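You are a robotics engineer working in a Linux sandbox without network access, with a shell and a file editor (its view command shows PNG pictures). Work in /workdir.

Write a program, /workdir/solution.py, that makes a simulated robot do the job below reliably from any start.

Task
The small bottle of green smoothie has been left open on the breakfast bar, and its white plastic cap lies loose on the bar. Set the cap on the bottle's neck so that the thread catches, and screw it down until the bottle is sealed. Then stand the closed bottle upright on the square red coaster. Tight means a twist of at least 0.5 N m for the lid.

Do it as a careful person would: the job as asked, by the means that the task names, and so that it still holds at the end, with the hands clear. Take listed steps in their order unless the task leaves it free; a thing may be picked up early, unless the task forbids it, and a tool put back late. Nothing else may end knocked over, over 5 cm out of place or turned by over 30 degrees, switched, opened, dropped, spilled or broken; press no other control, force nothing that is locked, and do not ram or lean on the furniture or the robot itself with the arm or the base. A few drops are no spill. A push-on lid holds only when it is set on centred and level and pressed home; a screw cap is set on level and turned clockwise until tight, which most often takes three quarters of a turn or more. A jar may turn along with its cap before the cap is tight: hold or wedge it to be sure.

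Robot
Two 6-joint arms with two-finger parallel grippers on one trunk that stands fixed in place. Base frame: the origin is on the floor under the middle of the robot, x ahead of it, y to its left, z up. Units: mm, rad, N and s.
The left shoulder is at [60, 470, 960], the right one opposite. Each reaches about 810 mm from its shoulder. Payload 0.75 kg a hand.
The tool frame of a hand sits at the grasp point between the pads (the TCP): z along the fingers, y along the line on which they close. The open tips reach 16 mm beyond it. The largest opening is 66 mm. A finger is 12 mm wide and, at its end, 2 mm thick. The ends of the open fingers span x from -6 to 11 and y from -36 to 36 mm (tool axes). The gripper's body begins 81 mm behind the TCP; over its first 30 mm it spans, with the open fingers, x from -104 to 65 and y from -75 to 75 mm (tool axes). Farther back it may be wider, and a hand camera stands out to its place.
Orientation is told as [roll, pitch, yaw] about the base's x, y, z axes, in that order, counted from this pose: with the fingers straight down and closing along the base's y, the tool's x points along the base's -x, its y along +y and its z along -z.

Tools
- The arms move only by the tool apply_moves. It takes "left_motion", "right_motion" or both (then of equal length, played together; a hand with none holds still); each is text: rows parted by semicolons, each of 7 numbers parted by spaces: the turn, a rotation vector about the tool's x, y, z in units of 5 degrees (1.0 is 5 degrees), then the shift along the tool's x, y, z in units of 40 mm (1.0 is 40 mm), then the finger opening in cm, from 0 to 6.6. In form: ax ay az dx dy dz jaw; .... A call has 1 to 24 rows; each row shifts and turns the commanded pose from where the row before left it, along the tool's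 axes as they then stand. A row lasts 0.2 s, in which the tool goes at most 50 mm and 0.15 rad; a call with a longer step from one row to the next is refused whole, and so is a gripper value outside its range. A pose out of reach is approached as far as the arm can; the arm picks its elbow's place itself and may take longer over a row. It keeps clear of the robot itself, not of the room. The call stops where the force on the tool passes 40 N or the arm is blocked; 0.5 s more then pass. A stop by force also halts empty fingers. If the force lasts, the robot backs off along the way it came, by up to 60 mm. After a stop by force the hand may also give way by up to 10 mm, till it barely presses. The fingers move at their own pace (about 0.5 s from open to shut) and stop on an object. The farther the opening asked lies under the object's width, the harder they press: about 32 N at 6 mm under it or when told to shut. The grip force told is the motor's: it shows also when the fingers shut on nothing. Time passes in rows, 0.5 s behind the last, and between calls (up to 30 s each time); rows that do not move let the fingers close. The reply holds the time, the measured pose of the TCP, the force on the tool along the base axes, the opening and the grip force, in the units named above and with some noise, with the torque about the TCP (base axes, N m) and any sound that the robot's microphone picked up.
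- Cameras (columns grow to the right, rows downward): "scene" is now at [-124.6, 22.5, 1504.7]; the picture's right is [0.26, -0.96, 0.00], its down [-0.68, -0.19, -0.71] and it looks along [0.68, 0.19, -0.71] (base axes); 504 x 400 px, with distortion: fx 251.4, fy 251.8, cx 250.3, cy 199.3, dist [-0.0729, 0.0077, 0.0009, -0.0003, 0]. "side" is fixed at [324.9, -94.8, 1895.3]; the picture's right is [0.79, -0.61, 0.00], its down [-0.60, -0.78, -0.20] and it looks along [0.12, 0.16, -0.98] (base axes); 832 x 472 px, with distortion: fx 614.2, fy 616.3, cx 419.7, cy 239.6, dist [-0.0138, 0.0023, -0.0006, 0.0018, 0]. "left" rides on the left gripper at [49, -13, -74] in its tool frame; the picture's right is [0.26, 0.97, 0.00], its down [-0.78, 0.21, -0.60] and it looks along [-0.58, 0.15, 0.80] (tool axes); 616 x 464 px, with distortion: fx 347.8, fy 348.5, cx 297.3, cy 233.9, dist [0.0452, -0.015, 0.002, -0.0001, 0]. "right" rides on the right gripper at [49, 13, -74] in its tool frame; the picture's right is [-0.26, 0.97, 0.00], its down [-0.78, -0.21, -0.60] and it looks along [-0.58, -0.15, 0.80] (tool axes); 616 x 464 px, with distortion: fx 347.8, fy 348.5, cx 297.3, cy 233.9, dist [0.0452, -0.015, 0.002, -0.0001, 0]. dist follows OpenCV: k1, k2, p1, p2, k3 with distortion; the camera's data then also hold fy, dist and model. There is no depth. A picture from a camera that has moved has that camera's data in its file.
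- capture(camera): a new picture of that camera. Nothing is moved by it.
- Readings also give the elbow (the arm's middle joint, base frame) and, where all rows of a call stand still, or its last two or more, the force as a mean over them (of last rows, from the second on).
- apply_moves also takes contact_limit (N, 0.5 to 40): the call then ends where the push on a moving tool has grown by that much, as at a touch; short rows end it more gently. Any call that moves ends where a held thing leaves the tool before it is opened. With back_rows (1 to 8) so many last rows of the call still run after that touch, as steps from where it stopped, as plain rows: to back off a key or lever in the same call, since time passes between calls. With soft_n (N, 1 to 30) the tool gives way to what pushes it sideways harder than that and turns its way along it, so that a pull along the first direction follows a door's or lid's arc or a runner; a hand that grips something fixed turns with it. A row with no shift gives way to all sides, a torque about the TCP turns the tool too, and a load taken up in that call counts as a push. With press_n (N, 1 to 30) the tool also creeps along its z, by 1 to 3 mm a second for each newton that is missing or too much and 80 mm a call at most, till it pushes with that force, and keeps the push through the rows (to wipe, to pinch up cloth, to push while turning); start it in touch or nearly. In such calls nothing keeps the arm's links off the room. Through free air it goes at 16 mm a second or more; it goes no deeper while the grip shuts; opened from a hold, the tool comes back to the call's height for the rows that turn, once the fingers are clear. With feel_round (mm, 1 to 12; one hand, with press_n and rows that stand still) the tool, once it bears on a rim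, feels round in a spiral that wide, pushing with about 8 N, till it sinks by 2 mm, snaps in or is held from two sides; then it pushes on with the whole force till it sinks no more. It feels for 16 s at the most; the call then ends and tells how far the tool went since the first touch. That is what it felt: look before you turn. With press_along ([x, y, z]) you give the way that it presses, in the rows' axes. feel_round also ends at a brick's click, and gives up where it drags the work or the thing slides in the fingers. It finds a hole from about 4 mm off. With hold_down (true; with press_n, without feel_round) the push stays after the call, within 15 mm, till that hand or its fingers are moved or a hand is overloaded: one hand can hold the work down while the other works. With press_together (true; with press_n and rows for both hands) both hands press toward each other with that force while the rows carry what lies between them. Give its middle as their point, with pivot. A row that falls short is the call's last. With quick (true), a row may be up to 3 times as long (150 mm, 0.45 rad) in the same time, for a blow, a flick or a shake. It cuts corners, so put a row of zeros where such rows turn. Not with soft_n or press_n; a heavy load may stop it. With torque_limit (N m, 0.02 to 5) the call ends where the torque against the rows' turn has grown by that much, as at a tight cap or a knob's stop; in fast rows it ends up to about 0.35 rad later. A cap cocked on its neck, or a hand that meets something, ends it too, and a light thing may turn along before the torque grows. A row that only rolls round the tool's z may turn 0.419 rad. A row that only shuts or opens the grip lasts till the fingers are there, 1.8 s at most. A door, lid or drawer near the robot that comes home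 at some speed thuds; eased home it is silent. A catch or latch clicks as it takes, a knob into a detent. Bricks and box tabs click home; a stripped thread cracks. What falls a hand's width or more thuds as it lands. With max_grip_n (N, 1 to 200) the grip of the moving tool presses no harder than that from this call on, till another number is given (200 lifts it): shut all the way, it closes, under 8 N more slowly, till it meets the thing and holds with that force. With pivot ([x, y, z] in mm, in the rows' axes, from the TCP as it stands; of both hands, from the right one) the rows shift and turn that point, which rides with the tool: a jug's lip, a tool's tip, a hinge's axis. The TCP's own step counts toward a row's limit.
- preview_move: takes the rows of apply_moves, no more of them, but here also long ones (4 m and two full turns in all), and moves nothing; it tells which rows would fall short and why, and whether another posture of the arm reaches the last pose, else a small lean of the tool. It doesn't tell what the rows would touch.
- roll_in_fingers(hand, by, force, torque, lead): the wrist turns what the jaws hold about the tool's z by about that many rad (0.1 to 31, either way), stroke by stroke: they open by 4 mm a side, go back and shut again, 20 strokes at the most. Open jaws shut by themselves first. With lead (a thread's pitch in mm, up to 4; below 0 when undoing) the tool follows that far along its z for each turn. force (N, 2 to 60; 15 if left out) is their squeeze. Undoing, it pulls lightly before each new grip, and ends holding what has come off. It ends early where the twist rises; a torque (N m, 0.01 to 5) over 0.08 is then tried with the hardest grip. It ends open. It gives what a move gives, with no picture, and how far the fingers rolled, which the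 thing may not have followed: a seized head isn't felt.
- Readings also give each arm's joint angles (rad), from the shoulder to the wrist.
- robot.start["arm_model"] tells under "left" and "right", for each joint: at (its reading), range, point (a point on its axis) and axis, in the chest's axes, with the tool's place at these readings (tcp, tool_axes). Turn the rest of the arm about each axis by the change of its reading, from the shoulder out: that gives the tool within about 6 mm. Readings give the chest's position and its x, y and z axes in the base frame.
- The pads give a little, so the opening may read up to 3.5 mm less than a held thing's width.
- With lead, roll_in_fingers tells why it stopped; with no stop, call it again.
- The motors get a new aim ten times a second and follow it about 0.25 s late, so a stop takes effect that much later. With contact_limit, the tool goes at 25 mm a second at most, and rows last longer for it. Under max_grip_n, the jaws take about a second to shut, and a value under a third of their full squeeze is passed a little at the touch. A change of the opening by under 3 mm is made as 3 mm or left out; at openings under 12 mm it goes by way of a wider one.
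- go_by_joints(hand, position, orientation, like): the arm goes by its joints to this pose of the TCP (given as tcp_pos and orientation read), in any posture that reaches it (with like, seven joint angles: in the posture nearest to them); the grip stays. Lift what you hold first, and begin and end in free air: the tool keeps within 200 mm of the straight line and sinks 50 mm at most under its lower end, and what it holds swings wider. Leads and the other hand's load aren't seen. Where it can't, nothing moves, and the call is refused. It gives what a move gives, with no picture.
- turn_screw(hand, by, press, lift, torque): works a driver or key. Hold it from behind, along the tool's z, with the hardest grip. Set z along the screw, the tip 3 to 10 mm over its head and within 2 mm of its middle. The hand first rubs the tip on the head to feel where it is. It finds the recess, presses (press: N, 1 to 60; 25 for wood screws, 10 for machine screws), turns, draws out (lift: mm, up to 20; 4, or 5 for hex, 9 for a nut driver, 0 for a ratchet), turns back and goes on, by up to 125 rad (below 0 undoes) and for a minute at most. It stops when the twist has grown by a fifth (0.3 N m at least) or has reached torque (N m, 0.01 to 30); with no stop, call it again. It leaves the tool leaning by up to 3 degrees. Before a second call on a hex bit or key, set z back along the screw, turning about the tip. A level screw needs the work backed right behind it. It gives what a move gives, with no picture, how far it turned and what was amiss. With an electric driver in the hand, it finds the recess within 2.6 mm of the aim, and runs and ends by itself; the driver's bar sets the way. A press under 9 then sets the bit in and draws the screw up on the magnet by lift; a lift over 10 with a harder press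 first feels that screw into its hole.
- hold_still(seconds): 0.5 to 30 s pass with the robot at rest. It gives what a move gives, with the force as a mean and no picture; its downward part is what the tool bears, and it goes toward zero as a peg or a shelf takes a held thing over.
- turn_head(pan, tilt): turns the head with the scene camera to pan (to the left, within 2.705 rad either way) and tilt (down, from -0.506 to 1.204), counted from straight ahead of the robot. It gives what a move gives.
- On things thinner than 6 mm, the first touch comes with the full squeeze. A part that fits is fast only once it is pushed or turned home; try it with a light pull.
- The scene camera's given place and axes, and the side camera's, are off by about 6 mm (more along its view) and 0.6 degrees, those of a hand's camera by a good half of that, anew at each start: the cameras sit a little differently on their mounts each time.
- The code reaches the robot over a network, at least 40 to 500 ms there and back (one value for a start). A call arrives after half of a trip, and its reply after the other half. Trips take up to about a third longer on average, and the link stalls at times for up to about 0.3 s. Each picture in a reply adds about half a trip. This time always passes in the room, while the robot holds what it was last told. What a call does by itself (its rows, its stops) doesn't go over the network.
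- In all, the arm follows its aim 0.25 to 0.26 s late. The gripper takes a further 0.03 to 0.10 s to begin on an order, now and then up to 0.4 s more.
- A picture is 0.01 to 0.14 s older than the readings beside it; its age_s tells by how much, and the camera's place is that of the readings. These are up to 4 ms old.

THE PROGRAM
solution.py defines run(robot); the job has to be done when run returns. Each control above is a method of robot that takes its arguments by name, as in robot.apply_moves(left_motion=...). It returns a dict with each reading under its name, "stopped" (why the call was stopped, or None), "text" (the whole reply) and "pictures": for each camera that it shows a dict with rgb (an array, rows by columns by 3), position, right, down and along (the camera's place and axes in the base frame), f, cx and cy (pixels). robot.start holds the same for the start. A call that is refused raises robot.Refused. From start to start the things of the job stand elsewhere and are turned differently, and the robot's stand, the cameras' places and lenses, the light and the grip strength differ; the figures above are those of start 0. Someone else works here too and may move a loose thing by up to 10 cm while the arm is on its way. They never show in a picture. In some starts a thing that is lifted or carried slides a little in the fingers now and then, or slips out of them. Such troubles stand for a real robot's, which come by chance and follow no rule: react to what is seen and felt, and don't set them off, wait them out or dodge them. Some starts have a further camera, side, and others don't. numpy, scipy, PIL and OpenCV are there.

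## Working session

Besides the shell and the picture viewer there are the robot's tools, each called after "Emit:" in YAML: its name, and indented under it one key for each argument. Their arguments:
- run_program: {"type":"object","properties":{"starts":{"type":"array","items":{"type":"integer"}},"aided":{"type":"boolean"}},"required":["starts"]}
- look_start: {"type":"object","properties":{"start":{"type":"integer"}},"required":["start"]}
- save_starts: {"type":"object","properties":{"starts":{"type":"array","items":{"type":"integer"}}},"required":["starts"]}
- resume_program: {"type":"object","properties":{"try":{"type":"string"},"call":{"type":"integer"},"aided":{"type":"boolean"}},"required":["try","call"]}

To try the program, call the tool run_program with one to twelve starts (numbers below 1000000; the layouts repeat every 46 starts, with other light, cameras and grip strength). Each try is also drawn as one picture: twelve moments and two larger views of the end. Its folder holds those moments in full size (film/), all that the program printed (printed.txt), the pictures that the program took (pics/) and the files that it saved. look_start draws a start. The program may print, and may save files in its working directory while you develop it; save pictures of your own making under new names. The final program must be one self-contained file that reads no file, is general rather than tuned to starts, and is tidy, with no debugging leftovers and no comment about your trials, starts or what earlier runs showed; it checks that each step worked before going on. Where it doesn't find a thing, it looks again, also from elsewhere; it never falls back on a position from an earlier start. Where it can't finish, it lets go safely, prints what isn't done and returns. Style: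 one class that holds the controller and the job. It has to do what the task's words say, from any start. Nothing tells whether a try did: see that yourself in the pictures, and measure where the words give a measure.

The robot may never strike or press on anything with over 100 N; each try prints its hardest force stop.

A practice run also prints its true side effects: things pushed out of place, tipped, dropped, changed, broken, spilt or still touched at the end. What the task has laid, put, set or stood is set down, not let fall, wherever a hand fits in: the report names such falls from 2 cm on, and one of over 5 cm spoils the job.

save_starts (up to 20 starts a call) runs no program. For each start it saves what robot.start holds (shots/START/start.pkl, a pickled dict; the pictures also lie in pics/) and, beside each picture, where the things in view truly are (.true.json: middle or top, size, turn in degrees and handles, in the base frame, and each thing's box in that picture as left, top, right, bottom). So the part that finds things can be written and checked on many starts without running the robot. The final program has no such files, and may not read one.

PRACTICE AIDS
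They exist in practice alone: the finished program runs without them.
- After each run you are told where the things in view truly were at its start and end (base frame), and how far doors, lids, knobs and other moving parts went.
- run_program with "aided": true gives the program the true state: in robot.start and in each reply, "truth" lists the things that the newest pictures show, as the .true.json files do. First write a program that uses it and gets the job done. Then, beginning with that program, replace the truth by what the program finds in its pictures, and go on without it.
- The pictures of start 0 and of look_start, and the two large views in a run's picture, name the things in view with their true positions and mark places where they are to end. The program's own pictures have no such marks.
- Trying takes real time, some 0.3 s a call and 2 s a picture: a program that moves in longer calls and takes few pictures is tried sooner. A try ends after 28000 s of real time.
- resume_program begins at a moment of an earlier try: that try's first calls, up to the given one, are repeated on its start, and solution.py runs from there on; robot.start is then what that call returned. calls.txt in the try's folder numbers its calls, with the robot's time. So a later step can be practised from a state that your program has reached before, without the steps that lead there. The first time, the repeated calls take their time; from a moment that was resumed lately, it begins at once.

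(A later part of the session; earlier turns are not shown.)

View /workdir/tmp/m.png

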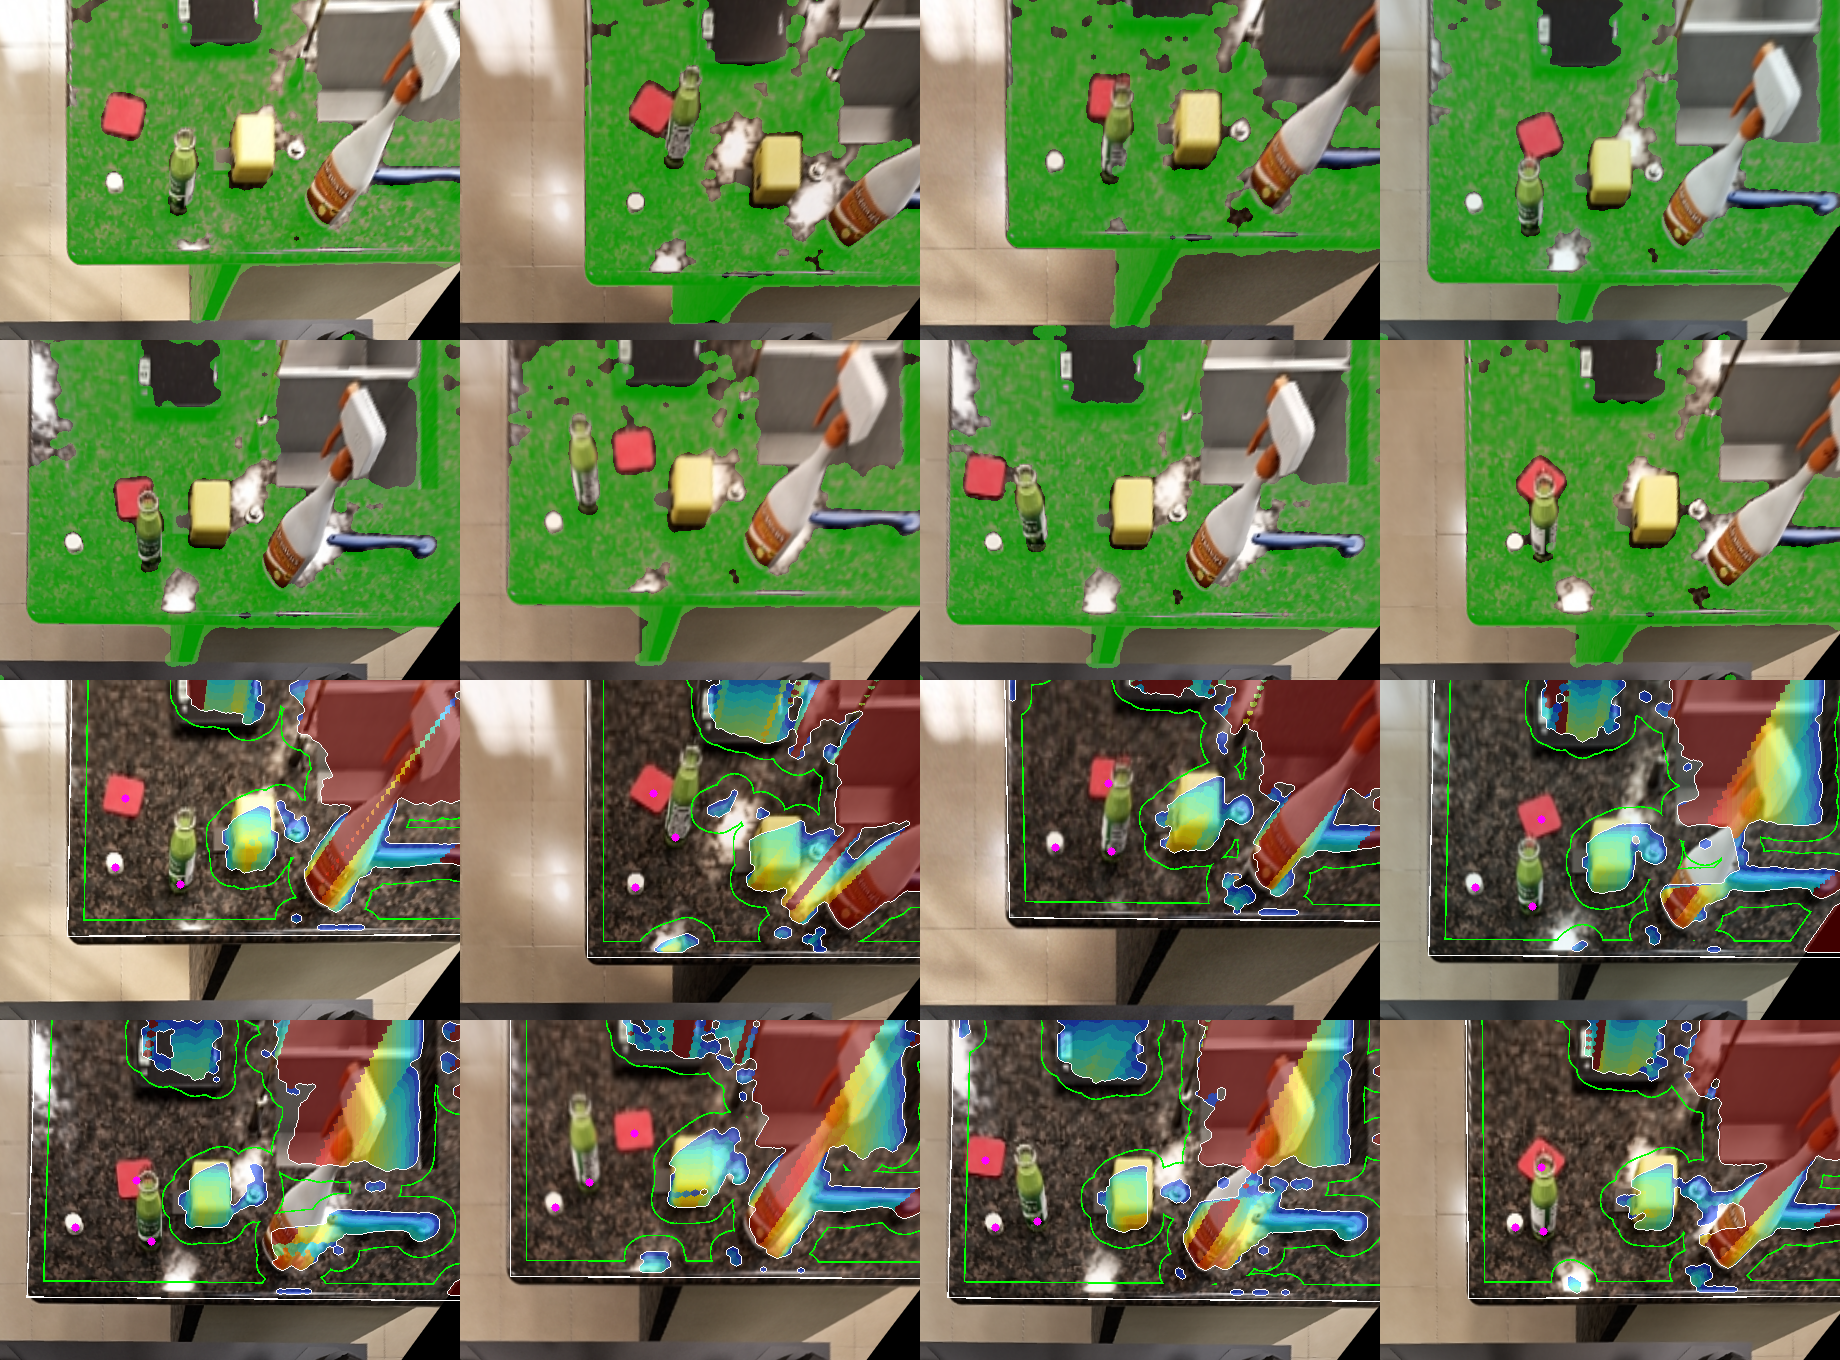

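```bash
cd /workdir; ls; wc -l src/*.py; cat src/00_head.py src/10_arm.py
```

```text
__pycache__
ana.py
base.py
build.sh
dev.py
exp.py
fake.py
fit.py
fr.py
lib.py
mont.py
pics
prof.py
rl.py
runs
shots
solution.py
src
start0
t1.py
t2.py
t3.py
t4.py
t5.py
t6.py
t7.py
t8.py
t9.py
tab.py
tab2.py
tmp
  172 src/00_head.py
  159 src/10_arm.py
  151 src/20_calib.py
  120 src/30_see.py
  255 src/40_plan.py
   50 src/50_job.py
  907 total
"""Screws the cap onto the smoothie bottle and stands the bottle on the coaster.

The hands calibrate themselves on the pattern of the bar's top. The bottle is brought to a
spot that both hands reach well and the cap is set on. One hand then holds the bottle from
the side while the other turns the cap tight from above.

Lengths are in mm and angles in rad. A frame is a pair of a place and axes; most functions
take many frames at once, too. The fingers point along the heading, lean is 0 with the
fingers straight down, and roll turns the hand about them.
"""
from types import SimpleNamespace

import cv2
import numpy as np
from scipy import ndimage
from scipy.optimize import least_squares
from scipy.sparse.csgraph import dijkstra
from scipy.spatial.distance import cdist
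from scipy.spatial.transform import Rotation

HANDS = ("left", "right")
OTHER = {"left": "right", "right": "left"}
UP = np.array([0.0, 0.0, 1.0])
FINGERS_DOWN = np.diag([-1.0, 1.0, -1.0])
OPEN = 6.6
CAMERA_PLACE = np.array([49.0, 0.0, -74.0])

# How far each joint trails its command, and how far it hangs below it.
FRICTION = np.radians([0.13, 0.95, 0.42, 0.05, 0.17, 0.15])
SAG = np.radians([0.0, -0.9, -0.1, 0.0, 0.0, 0.0])

# Balls that cover a finger and the rest of a hand, as (x, y, z, radius) in the tool's axes.
FINGER_BALLS = np.array([(2, 2, 8, 9), (2, 5, -8, 12), (0, 8, -28, 16), (0, 16, -60, 25)], float)
HAND_BALLS = np.array([(0, -48, -96, 30), (0, 0, -96, 32), (0, 48, -96, 30), (44, 0, -86, 22),
                       (-48, 0, -104, 22), (-84, 0, -100, 26), (0, 0, -140, 36), (0, 0, -180, 36)], float)
ARM_RADIUS = 32.0

# Outlines as (height, radius).
CAP_TOP = [(15.0, 19.8)]
JUICE_SHAPE = [(84.0, 27.3), (92.0, 26.3), (102.0, 23.5), (110.0, 20.5), (117.0, 17.8)]
RING_SHAPE = [(130.5, 20.0), (134.5, 20.0)]
CAP_HEIGHT, CAP_RADIUS = 15.0, 20.5
BOTTLE_HEIGHT, BOTTLE_RADIUS = 148.0, 28.0
COASTER_HEIGHT, COASTER_SIDE = 6.0, 90.0
CAP_SEAT = 139.5
BAR_HEIGHT, SLAB = 915.0, 30.0
BULK = {"cap": (CAP_RADIUS, CAP_HEIGHT), "bottle": (BOTTLE_RADIUS, CAP_SEAT + CAP_HEIGHT)}

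# How the bottle is held from the side, and where the fingers pinch the cap (tool axes).
SIDE_LEAN, SIDE_HEIGHT, LIFT = np.radians(78), 68.0, 18.0
PINCH = np.array([1.0, 0.0, 10.0])
LOAD_BALLS = {None: np.zeros((0, 4)), "cap": np.array([[*PINCH, 22.0]]),
              "bottle": np.array([(-rise * np.sin(SIDE_LEAN), 0, -rise * np.cos(SIDE_LEAN), BOTTLE_RADIUS)
                                  for rise in (-75, -30, 15, 60)])}
HEADINGS = np.radians(np.arange(-180, 180, 7.5))
STROKE = np.radians(90)

# The map of the bar: its cells and the height up to which things may stand on it.
CELL = 2.5
GRID = np.stack(np.meshgrid(np.arange(100, 1100, CELL), np.arange(-750, 650, CELL), indexing="ij"), -1)
TALLEST = 300.0
VOXEL = 10.0


def turn(vectors):
    vectors = np.asarray(vectors, float)
    return Rotation.from_rotvec(vectors.reshape(-1, 3)).as_matrix().reshape(*vectors.shape, 3)


def turn_of(matrices):
    return Rotation.from_matrix(matrices.reshape(-1, 3, 3)).as_rotvec().reshape(matrices.shape[:-1])


def length(vectors):
    return np.linalg.norm(vectors, axis=-1)


def unit(vectors):
    return vectors / np.maximum(length(vectors), 1e-9)[..., None]


def dot(a, b):
    return np.sum(a * b, axis=-1)


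def least(values, axis=0):
    """Nearly the minimum, but the other small values still count."""
    return -3 * np.logaddexp.reduce(np.asarray(values) / -3, axis=axis)


def at(spots, heights):
    """Points above spots of the floor plan."""
    spots = np.asarray(spots, float)
    return np.stack(np.broadcast_arrays(spots[..., 0], spots[..., 1], heights), -1)


def axes_of(heading, lean, roll=0.0):
    angles = np.stack(np.broadcast_arrays(heading, -lean, -roll), -1)
    matrices = Rotation.from_euler("ZYZ", angles.reshape(-1, 3)).as_matrix()
    return matrices.reshape(*angles.shape, 3) @ FINGERS_DOWN


def between(start, end, shares):
    """Frames on the straight way from one frame to another."""
    spin = turn_of(np.swapaxes(start[1], -1, -2) @ end[1])
    shares = np.asarray(shares)[:, None]
    return (start[0][..., None, :] + (end[0] - start[0])[..., None, :] * shares,
            start[1][..., None, :, :] @ turn(spin[..., None, :] * shares))


def steps(start, end, shift=25.0, spin=0.1):
    """The frames after `start` up to `end`, in steps of no more than this shift and spin."""
    count = int(max(length(end[0] - start[0]) / shift, length(turn_of(start[1].T @ end[1])) / spin)) + 1
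    return list(zip(*between(start, end, np.arange(1, count + 1) / count)))


def on_map(cells, spots):
    """The values of a map at these spots."""
    index = np.clip(np.round((spots[..., :2] - GRID[0, 0]) / CELL).astype(int), 0, np.array(cells.shape) - 1)
    return cells[index[..., 0], index[..., 1]]


def disc(radius):
    return cv2.getStructuringElement(cv2.MORPH_ELLIPSE, (2 * round(radius / CELL) + 1,) * 2)


def project(view, points):
    """The pixels at which a view shows these points."""
    local = (np.asarray(points, float) - view.place) @ view.axes
    depth = np.maximum(local[..., 2], 1e-3)
    x, y = local[..., 0] / depth, local[..., 1] / depth
    r2 = np.minimum(x * x + y * y, 2.5)
    k1, k2, p1, p2, k3 = view.dist
    gain = 1 + r2 * (k1 + r2 * (k2 + r2 * k3))
    u = x * gain + 2 * p1 * x * y + p2 * (r2 + 2 * x * x)
    v = y * gain + p1 * (r2 + 2 * y * y) + 2 * p2 * x * y
    return np.stack([u * view.lens[0, 0] + view.lens[0, 2], v * view.lens[1, 1] + view.lens[1, 2]], -1)


def rays(view, pixels):
    """The directions of these pixels in the camera's own axes."""
    flat = cv2.undistortPoints(np.asarray(pixels, float).reshape(-1, 1, 2), view.lens, view.dist)
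    return np.c_[flat.reshape(-1, 2), np.ones(len(flat))]


def sample(image, pixels):
    pixels = np.clip(pixels, -9, 9999).astype(np.float32)
    return cv2.remap(np.asarray(image, np.float32), pixels[..., 0], pixels[..., 1], cv2.INTER_LINEAR)


def silhouette(view, points):
    """The pixels that a convex body covers."""
    mask = np.zeros(view.rgb.shape[:2], np.uint8)
    pixels = np.clip(np.round(project(view, points)), -3000, 3000)
    return cv2.fillConvexPoly(mask, cv2.convexHull(pixels.astype(np.int32)), 1) > 0


def solid(shape, foot, axis=UP):
    """Points on a solid of revolution that stands on `foot`."""
    side = unit(np.cross([0.0, 1.0, 0.0], axis))
    angles = np.linspace(0, 2 * np.pi, 72, endpoint=False)[:, None]
    circle = np.cos(angles) * side + np.sin(angles) * np.cross(axis, side)
    return np.concatenate([foot + height * axis + radius * circle for height, radius in shape])


def square(middle, angle, half=COASTER_SIDE / 2, corner=10.0):
    """Points on the rim of a level square with round corners."""
    angles = (np.arange(32) + 0.5) * np.pi / 16
    ways = np.c_[np.cos(angles), np.sin(angles), np.zeros(32)]
    return middle + ((half - corner) * np.sign(ways) + corner * ways) @ turn(angle * UP).T


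class CapJob:
    def __init__(self, robot):
        self.robot = robot
        self.state = robot.start
        self.random = np.random.default_rng(0)
        self.shoulder, self.links = {}, {}
        for hand in HANDS:
            model = robot.start["arm_model"][hand]
            points = np.array([model["point"][1], model["point"][3], model["point"][5], model["tcp"]])
            self.shoulder[hand] = points[0] + robot.start["chest position"]
            self.links[hand] = length(np.diff(points, axis=0))
        self.command = {hand: self.reading(hand) for hand in HANDS}
        self.jaw = {hand: OPEN for hand in HANDS}
        self.sag = {hand: SAG.copy() for hand in HANDS}
        self.sense = {hand: np.zeros(6) for hand in HANDS}
        self.flaws = {hand: np.zeros(15) for hand in HANDS}
        self.bar = BAR_HEIGHT
        self.views, self.pairs = [], []
        self.scene_shift = np.zeros(3)
        self.spots = {}
        self.load = {hand: None for hand in HANDS}
        self.holder = None
        self.capped = self.sealed = False
        self.scene = self.clearance = self.bare = None

    # ---------------------------------------------------------------- the arms' geometry

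    def reading(self, hand):
        angles = self.state[hand + "_orientation"]
        return (np.array(self.state[hand + "_tcp_pos"], float),
                Rotation.from_euler("xyz", angles).as_matrix() @ FINGERS_DOWN)

    def posture(self, hand, place, axes):
        """The elbow-up posture that reaches a frame. Slack is what the arm lacks of being straight."""
        upper, fore, palm = self.links[hand]
        shoulder = self.shoulder[hand]
        fingers = axes[..., 2]
        wrist = place - palm * fingers
        span = length(wrist - shoulder)[..., None]
        along = unit(wrist - shoulder)
        hinge = unit(np.cross(UP, along))
        foot = np.minimum((span ** 2 + upper ** 2 - fore ** 2) / (2 * span), upper - 0.1)
        elbow = shoulder + foot * along + np.sqrt(upper ** 2 - foot ** 2) * np.cross(along, hinge)
        forearm = unit(wrist - elbow)
        knuckle = unit(np.cross(forearm, fingers))
        return SimpleNamespace(
            elbow=elbow, wrist=wrist, hinge=hinge, forearm=forearm, knuckle=knuckle,
            slack=upper + fore - span[..., 0],
            twist=np.arctan2(dot(np.cross(hinge, knuckle), forearm), dot(hinge, knuckle)),
            bend=np.arccos(np.clip(dot(forearm, fingers), -1, 1)),
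            roll=np.arctan2(dot(np.cross(knuckle, axes[..., 1]), fingers), dot(knuckle, axes[..., 1])))

    def bearing(self, hand, spots):
        """The heading from a shoulder to these spots."""
        way = np.asarray(spots)[..., :2] - self.shoulder[hand][:2]
        return np.arctan2(way[..., 1], way[..., 0])

    def joint_lines(self, hand, place, axes):
        """Each joint's axis and a point on it, from the shoulder out."""
        arm = self.posture(hand, place, axes)
        shoulder = self.shoulder[hand]
        return (np.array([UP, arm.hinge, arm.hinge, arm.forearm, arm.knuckle, axes[:, 2]]),
                np.array([shoulder, shoulder, arm.elbow, arm.wrist, arm.wrist, arm.wrist]))

    def joint_step(self, hand, start, end):
        """The joints' turns that take the tool from a frame to another near it."""
        ways, points = self.joint_lines(hand, *start)
        jacobian = np.c_[np.cross(ways, start[0] - points), ways].T
        return np.linalg.solve(jacobian, np.r_[end[0] - start[0], turn_of(end[1] @ start[1].T)])

    @staticmethod
    def displacement(turns, lines):
        """The spin and shift that the hand gets from these turns of the joints."""
        spin, shift = np.eye(3), np.zeros(3)
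        for step, point in zip(turn(lines[0] * turns[:, None]), lines[1]):
            shift += spin @ (point - step @ point)
            spin = spin @ step
        return spin, shift

    def distortion(self, flaws, lines):
        """The spin and shift that take a hand from where it is read to where it is."""
        spin, shift = self.displacement(flaws[:6], lines)
        return spin, shift + flaws[6:9]

    def tool(self, hand):
        """The true frame of a hand's tool."""
        place, axes = self.reading(hand)
        spin, shift = self.distortion(self.flaws[hand], self.joint_lines(hand, place, axes))
        return spin @ place + shift, spin @ axes

    def as_read(self, hand, place, axes):
        """What the readings tell when the tool truly has this frame."""
        read = place, axes
        for _ in range(6):
            spin, shift = self.distortion(self.flaws[hand], self.joint_lines(hand, *read))
            read = spin.T @ (place - shift), spin.T @ axes
        return read

    # ---------------------------------------------------------------- moving

    def play(self, hand, frames, still=2, **options):
        """Commands a series of frames as they are. A stop is a setback."""
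        rows = []
        place, axes = self.command[hand]
        for frame in frames:
            for next_place, next_axes in steps((place, axes), frame, 45.0, 0.14):
                rows.append([*turn_of(axes.T @ next_axes) / np.radians(5), *axes.T @ (next_place - place) / 40])
                place, axes = next_place, next_axes
        rows += [[0.0] * 6] * still
        for first in range(0, len(rows), 24):
            text = ";".join(" ".join(f"{value:.5f}" for value in [*row, self.jaw[hand]])
                            for row in rows[first:first + 24])
            self.state = self.robot.apply_moves(**{hand + "_motion": text}, **options)
            if self.state["stopped"]:
                self.command[hand] = self.reading(hand)
                raise RuntimeError(f"the {hand} hand was stopped: {self.state['stopped']}")
        self.command[hand] = place, axes

    def move(self, hand, frames, shift=25.0):
        """Takes the tool through true frames, with each joint's command led past its friction."""
        way = [self.tool(hand)]
        for frame in frames:
            way += steps(way[-1], frame, shift, shift / 250)
        before, led = self.reading(hand), []
        for frame in way[1:]:
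            goal = self.as_read(hand, *frame)
            step = self.joint_step(hand, before, goal)
            self.sense[hand] = np.where(np.abs(step) > 0.001, np.sign(step), self.sense[hand])
            spin, offset = self.displacement(self.sag[hand] + FRICTION * self.sense[hand],
                                             self.joint_lines(hand, *goal))
            led.append((spin @ goal[0] + offset, spin @ goal[1]))
            before = goal
        self.play(hand, led)
        lag = self.joint_step(hand, self.reading(hand), before)
        self.sag[hand] = np.clip(self.sag[hand] + 0.7 * lag, SAG - 0.04, SAG + 0.04)
        if length(self.reading(hand)[0] - before[0]) > 35:
            raise RuntimeError(f"the {hand} hand fell short")

    def settle(self, hand, frame, within=1.5, tries=6):
        """Brings the tool to a frame within so many mm. Tells whether it got there."""
        for _ in range(tries):
            self.move(hand, [frame], 10.0)
            place, axes = self.tool(hand)
            if length(frame[0] - place) < within and length(turn_of(frame[1] @ axes.T)) < 0.008 * within:
                return True
        return False

    def creep(self, hand, frame, stride=12.0, within=1.5):
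        """Goes straight to a frame, in strides that each correct the one before."""
        for stop in steps(self.tool(hand), frame, stride, 0.15)[:-1]:
            self.move(hand, [stop], 10.0)
        return self.settle(hand, frame, within)

    def grip(self, hand, opening, **options):
        """Sets the fingers and tells how wide they then are."""
        self.jaw[hand] = opening
        self.play(hand, [], still=4, **options)
        return self.state[hand + "_opening"]
```

```bash
cd /workdir; cat src/20_calib.py src/30_see.py
```

```text
    # ---------------------------------------------------------------- pictures and calibration

    def look(self, camera, learn=True):
        """Takes a picture. A hand's picture also refines the calibration."""
        view = self.make_view(camera, self.robot.capture(camera=camera)["pictures"][camera])
        if learn and camera in HANDS:
            self.learn_from(view)
        return view

    def make_view(self, camera, picture):
        axes = np.array([picture["right"], picture["down"], picture["along"]], float).T
        view = SimpleNamespace(
            camera=camera, rgb=np.asarray(picture["rgb"], np.float32),
            place=np.array(picture["position"], float), axes=Rotation.from_matrix(axes).as_matrix(),
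            lens=np.array([[picture["f"], 0, picture["cx"]],
                           [0, picture.get("fy", picture["f"]), picture["cy"]], [0, 0, 1]], float),
            dist=np.array(picture.get("dist", np.zeros(5)), float),
            hidden=np.zeros(picture["rgb"].shape[:2], bool))
        if camera in HANDS:
            view.read, view.tool = (view.place, view.axes), self.reading(camera)
            view.lines = self.joint_lines(camera, *view.tool)
            view.place, view.axes = self.camera_pose(view, self.flaws[camera])
            view.hidden |= self.finger_mask(view)
        else:
            view.place += self.scene_shift
        for hand in HANDS:
            if hand != camera:
                view.hidden |= self.arm_mask(view, hand)
        return view

    def finger_mask(self, view):
        """Where a hand's own fingers may be in its picture."""
        place, axes = self.tool(view.camera)
        half = self.state[view.camera + "_opening"] / 2
        corners = np.array([(x, half + y, z)
                            for z, xs, ys in ((19, (-9, 12), (-4, 7)), (-35, (-20, 24), (-5, 27)),
                                              (-60, (-25, 30), (-5, 27)))
                            for x in xs for y in ys])
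        return silhouette(view, place + corners @ axes.T) | silhouette(view, place + (corners * [1, -1, 1]) @ axes.T)

    def arm_mask(self, view, hand):
        """Where an arm may be in another camera's picture."""
        mask = np.zeros(view.rgb.shape[:2], bool)
        for centre, radius in zip(*self.balls(hand, *self.tool(hand))):
            way = unit(centre - view.place)
            if way @ view.axes[:, 2] > 0.45:
                mask |= silhouette(view, solid([(0.0, radius + 12)], centre, way))
        return mask

    def camera_pose(self, view, flaws):
        spin, shift = self.distortion(flaws, view.lines)
        place, axes = view.read
        return spin @ (place + axes @ flaws[9:12]) + shift, spin @ axes @ turn(flaws[12:15])

    def stone(self, view):
        """The cells of the map at which a picture shows the bar's dark, mottled stone."""
        points = at(GRID, self.bar)
        pixels = project(view, points)
        seen = (sample(~view.hidden, pixels) > 0.99) & (unit(view.place - points)[..., 2] > 0.33)
        flat = sample(cv2.GaussianBlur(view.rgb, (0, 0), 0.5), pixels)
        shade = np.log(flat[..., 0] + 10)
        across, along = np.gradient(cv2.GaussianBlur(shade, (0, 0), 0.8) - cv2.GaussianBlur(shade, (0, 0), 2.5))
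        a, b, c = (cv2.GaussianBlur(part, (0, 0), 1.5) for part in (across ** 2, across * along, along ** 2))
        grain = np.sqrt(np.maximum((a + c) / 2 - np.hypot((a - c) / 2, b), 0))
        mottled = seen & (cv2.medianBlur(np.clip(1e4 * grain, 0, 255).astype(np.uint8), 9) > 60)
        colour = cv2.GaussianBlur(flat, (0, 0), 1.5) + 10
        dark = mottled & (colour.max(axis=2) < 150)
        if dark.sum() < 500:
            return np.zeros(dark.shape, np.uint8)
        tones = np.log(colour / np.median(colour[dark], axis=0))
        mask = mottled & (tones.max(axis=2) < 0.52) & (np.ptp(tones, axis=2) < 0.24)
        return cv2.morphologyEx(cv2.morphologyEx(mask.astype(np.uint8), cv2.MORPH_CLOSE, disc(5)),
                                cv2.MORPH_OPEN, disc(12))

    def stone_marks(self, view):
        """Distinct spots of the bar's pattern, found in the picture as seen from straight above."""
        corner = view.place[:2] + 200 * unit(view.axes[:2, 2]) - 300
        points = at(corner + np.stack(np.meshgrid(np.arange(600), np.arange(600)), -1), self.bar)
        shade = cv2.GaussianBlur(np.log(sample(view.rgb[..., 0], project(view, points)) + 8), (0, 0), 1.0)
        shade -= cv2.GaussianBlur(shade, (0, 0), 10)
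        shade /= np.sqrt(cv2.GaussianBlur(shade * shade, (0, 0), 12) + 0.004)
        spots, looks = cv2.SIFT_create(1500, contrastThreshold=0.03).detectAndCompute(
            np.clip(128 + 55 * shade, 0, 255).astype(np.uint8),
            on_map(cv2.erode(self.stone(view), disc(5)), points))
        if len(spots) < 20:
            return None
        places = at(corner + [spot.pt for spot in spots], self.bar)
        offsets = view.place - places
        blur = np.hypot(0.2, 0.3 * dot(offsets, offsets) / (view.lens[0, 0] * offsets[:, 2]))
        return SimpleNamespace(places=places, rays=rays(view, project(view, places)), looks=looks, blur=blur)

    def learn_from(self, view):
        """Pairs the view's marks with those of earlier views and fits the arms' flaws anew."""
        view.marks = marks = self.stone_marks(view)
        if marks is None:
            return
        middle = marks.places.mean(axis=0)
        nearest = np.argsort([length(other.marks.places.mean(axis=0) - middle) for other in self.views])
        known = len(self.pairs)
        for hand in HANDS:
            for index in [index for index in nearest if self.views[index].camera == hand][:4]:
                other = self.views[index].marks
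                mine, theirs = self.match(marks, other).T
                if len(mine):
                    self.pairs.append(np.c_[np.full(len(mine), len(self.views)), np.full(len(mine), index),
                                            marks.rays[mine], other.rays[theirs],
                                            np.hypot(marks.blur[mine], other.blur[theirs])])
        self.views.append(view)
        if len(self.pairs) > known:
            self.fit_flaws()

    def match(self, marks, other):
        """Index pairs of marks that show the same spot of the bar."""
        matches = np.array([(best.queryIdx, best.trainIdx)
                            for best, second in cv2.BFMatcher().knnMatch(marks.looks, other.looks, k=2)
                            if best.distance < 0.8 * second.distance], int).reshape(-1, 2)
        matches = matches[length(marks.places[matches[:, 0]] - other.places[matches[:, 1]]) < 120]
        if len(matches) >= 15:
            _, agree = cv2.findHomography(marks.places[matches[:, 0], :2], other.places[matches[:, 1], :2],
                                          cv2.RANSAC, 1.5)
            if agree is not None and agree.sum() >= 15:
                return self.random.permutation(matches[agree.ravel() > 0])[:40]
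        return matches[:0]

    def fit_flaws(self):
        """Fits joint offsets, the arms' and cameras' mounts and the bar's height to all paired marks."""
        pairs = np.concatenate(self.pairs)
        spread = np.r_[np.tile([0.02, 0.01, 0.01, 0.05, 0.05, 0.05, 3, 3, 3, 3, 3, 5, 0.006, 0.006, 0.006], 2), 10]
        centre = np.r_[np.zeros(30), BAR_HEIGHT]

        def unpack(scaled):
            values = centre + scaled * spread
            return {"left": values[:15], "right": values[15:30]}, values[30]

        def misfit(scaled):
            flaws, bar = unpack(scaled)
            poses = [self.camera_pose(view, flaws[view.camera]) for view in self.views]
            places, axes = np.array([pose[0] for pose in poses]), np.array([pose[1] for pose in poses])
            spots = []
            for index, ways in ((pairs[:, 0].astype(int), pairs[:, 2:5]), (pairs[:, 1].astype(int), pairs[:, 5:8])):
                ways = np.einsum("nij,nj->ni", axes[index], ways)
                spots.append(places[index, :2] + ways[:, :2] * ((bar - places[index, 2]) / ways[:, 2])[:, None])
            gaps = (spots[0] - spots[1]) / pairs[:, 8:]
            gaps /= (1 + dot(gaps, gaps) / 4)[:, None] ** 0.25
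            return np.r_[0.3 * gaps.ravel(), scaled]

        guess = (np.r_[self.flaws["left"], self.flaws["right"], self.bar] - centre) / spread
        self.flaws, self.bar = unpack(least_squares(misfit, guess, method="lm", ftol=1e-4, max_nfev=600).x)
        for view in self.views:
            view.place, view.axes = self.camera_pose(view, self.flaws[view.camera])

    # ---------------------------------------------------------------- finding things

    @staticmethod
    def shade(view, name):
        """How much each pixel has of a thing's colour, from 0 to 1."""
        red, green, blue = cv2.split(view.rgb)
        if name == "bottle":
            lime = np.minimum(green - blue, np.minimum(5 * (green - 1.02 * red), 4 * (red - 0.55 * green)))
            return np.clip(2 * lime / (green + 25), 0, 1)
        if name == "coaster":
            return np.clip(2.5 * np.minimum(red - 1.35 * green, 4 * (blue - 0.6 * green)) / (red + 25), 0, 1)
        return view.rgb.min(axis=2) / 255

    @staticmethod
    def fit_outline(view, shade, shape, guess, spread, reaches):
        """Fits a convex shape to the edges round a bright area of `shade`, within ever fewer pixels.

        Returns the shape's parameters and the share of its outline that lies on an edge.
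        """
        shade = cv2.GaussianBlur(shade, (0, 0), 0.8)
        height, width = shade.shape
        values, share = np.array(guess, float), 0.0
        for reach in reaches:
            pixels = project(view, shape(values))
            hull = cv2.convexHull(pixels.astype(np.float32), returnPoints=False).ravel()
            after = np.roll(hull, -1)
            walked = np.r_[0, np.cumsum(length(pixels[after] - pixels[hull]))]
            stops = np.interp(np.linspace(0, walked[-1], 120, endpoint=False), walked, np.arange(len(walked)))
            first, second, part = hull[stops.astype(int)], after[stops.astype(int)], (stops % 1)[:, None]
            spots = pixels[first] * (1 - part) + pixels[second] * part
            normals = unit((pixels[second] - pixels[first])[:, ::-1] * [1, -1])
            normals *= np.sign(dot(normals, spots - spots.mean(axis=0)))[:, None]
            offsets = np.arange(-reach - 1.5, reach + 1.6, 0.25)
            profiles = sample(shade, spots[:, None] + offsets[:, None] * normals[:, None])
            drops = profiles[:, :-12] - profiles[:, 12:]
            best = np.argmax(drops * (1 - 0.3 * (offsets[6:-6] / reach) ** 2), axis=1)
            used = (spots.min(axis=1) > reach) & (spots < [width - reach, height - reach]).all(axis=1)
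            used &= (sample(view.hidden, spots[None])[0] < 0.5) & (drops.max(axis=1) > 0.08)
            if used.sum() < 15:
                return values, 0.0
            edges = dot(spots, normals) + offsets[6:-6][best]

            def gaps(trial):
                moved = project(view, shape(trial))
                return (dot(moved[first] * (1 - part) + moved[second] * part, normals) - edges)[used]

            values = least_squares(lambda trial: np.r_[gaps(trial), 3 * (trial - guess) / spread], values,
                                   loss="cauchy", f_scale=reach / 4, x_scale=spread).x
            share = np.sum(np.abs(gaps(values)) < 1.5) / 120
            view.dbg = (spots + normals * offsets[6:-6][best][:, None])[used], project(view, shape(values))  # DEBUG
        return values, share

    def blobs(self, view, shade, height, inner, outer, rough):
        """The spots at which a level disc is evenly bright in a dim ring, best first, with their contrast."""
        points = at(GRID, height)
        pixels = project(view, points)
        seen = (sample(~view.hidden, pixels) > 0.99) & (unit(view.place - points)[..., 2] > 0.3)
        seen &= (GRID[..., 0] < 850) & (np.abs(GRID[..., 1]) < 550)
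        seen, flat = seen.astype(np.float32), sample(shade, pixels)

        def mean(cells, radius, hole=0.0):
            ring = disc(radius).astype(np.float32)
            ring *= length(np.indices(ring.shape).T - len(ring) // 2) * CELL >= hole
            cover = cv2.filter2D(seen, -1, ring / ring.sum())
            return cv2.filter2D(cells * seen, -1, ring / ring.sum()) / np.maximum(cover, 0.01), cover

        inside, cover = mean(flat, inner)
        scatter = np.sqrt(np.maximum(mean(flat * flat, inner)[0] - inside * inside, 0))
        contrast = (inside - rough * scatter - mean(flat, outer + 5, outer)[0]) * (cover > 0.6)
        peaks = (contrast == ndimage.maximum_filter(contrast, 15)) & (contrast > 0.12)
        order = np.argsort(-contrast[peaks])[:4]
        return list(zip(GRID[peaks][order], contrast[peaks][order]))

    def sightings(self, view, name, foot):
        """The places at which a view seems to show a thing that stands at this height, best first."""
        shade = self.shade(view, name)
        found = []
        blob = {"cap": (foot + CAP_HEIGHT, 15, 23, 3.0), "bottle": (foot + 98, 20, 34, 0.0),
                "coaster": (foot + COASTER_HEIGHT, 40, 64, 0.5)}[name]
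        for spot, contrast in self.blobs(view, shade, *blob):
            pixel = view.lens[0, 0] / length(at(spot, blob[0]) - view.place)
            reaches = np.maximum(pixel * np.array([4, 2, 1]), 2.0)
            if name == "coaster":
                values, share = max((self.fit_outline(view, shade, lambda v: square(at(v, blob[0]), v[2]),
                                                      np.r_[spot, angle], np.array([10, 10, 0.5]), 2 * reaches)
                                     for angle in np.radians([0, 30, 60])), key=lambda fit: fit[1])
            else:
                shape = CAP_TOP if name == "cap" else JUICE_SHAPE
                values, share = self.fit_outline(view, shade, lambda v: solid(shape, at(v, foot)),
                                                 spot, np.array([10.0, 10.0]), reaches)
            found.append(SimpleNamespace(spot=values[:2], angle=values[-1], share=share, contrast=contrast))
            found[-1].dbg = getattr(view, "dbg", None)  # DEBUG
        return sorted(found, key=lambda sight: -sight.share * sight.contrast)

    def find(self, view, name, foot=None, near=None, within=130.0):
        """The spot at which a view plainly shows a thing, or None."""
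        foot = self.foot(name) if foot is None else foot
        for sight in self.sightings(view, name, foot):
            if near is not None and length(sight.spot - near) > within:
                continue
            if name == "cap" and foot == self.bar and "bottle" in self.spots:
                covered = silhouette(view, self.bulk("bottle"))
                if sample(covered, project(view, at([[sight.spot]], foot + CAP_HEIGHT))) > 0.5:
                    continue
            contrast, share = {"cap": (0.42, 0.6), "bottle": (0.5, 0.35), "coaster": (0.6, 0.4)}[name]
            if sight.contrast > contrast and sight.share > share:
                return sight.spot
        return None

    def foot(self, name):
        """The height at which a thing stands."""
        if name == "bottle" and "bottle" in self.spots and "coaster" in self.spots:
            return self.bar + COASTER_HEIGHT * (length(self.spots["bottle"] - self.spots["coaster"]) < 45)
        return self.bar

    def bulk(self, name):
        """Points on a cylinder round a thing."""
        radius, height = {**BULK, "coaster": (64.0, COASTER_HEIGHT)}[name]
        return solid([(0.0, radius + 4), (height + 4, radius + 4)], at(self.spots[name], self.bar))
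```

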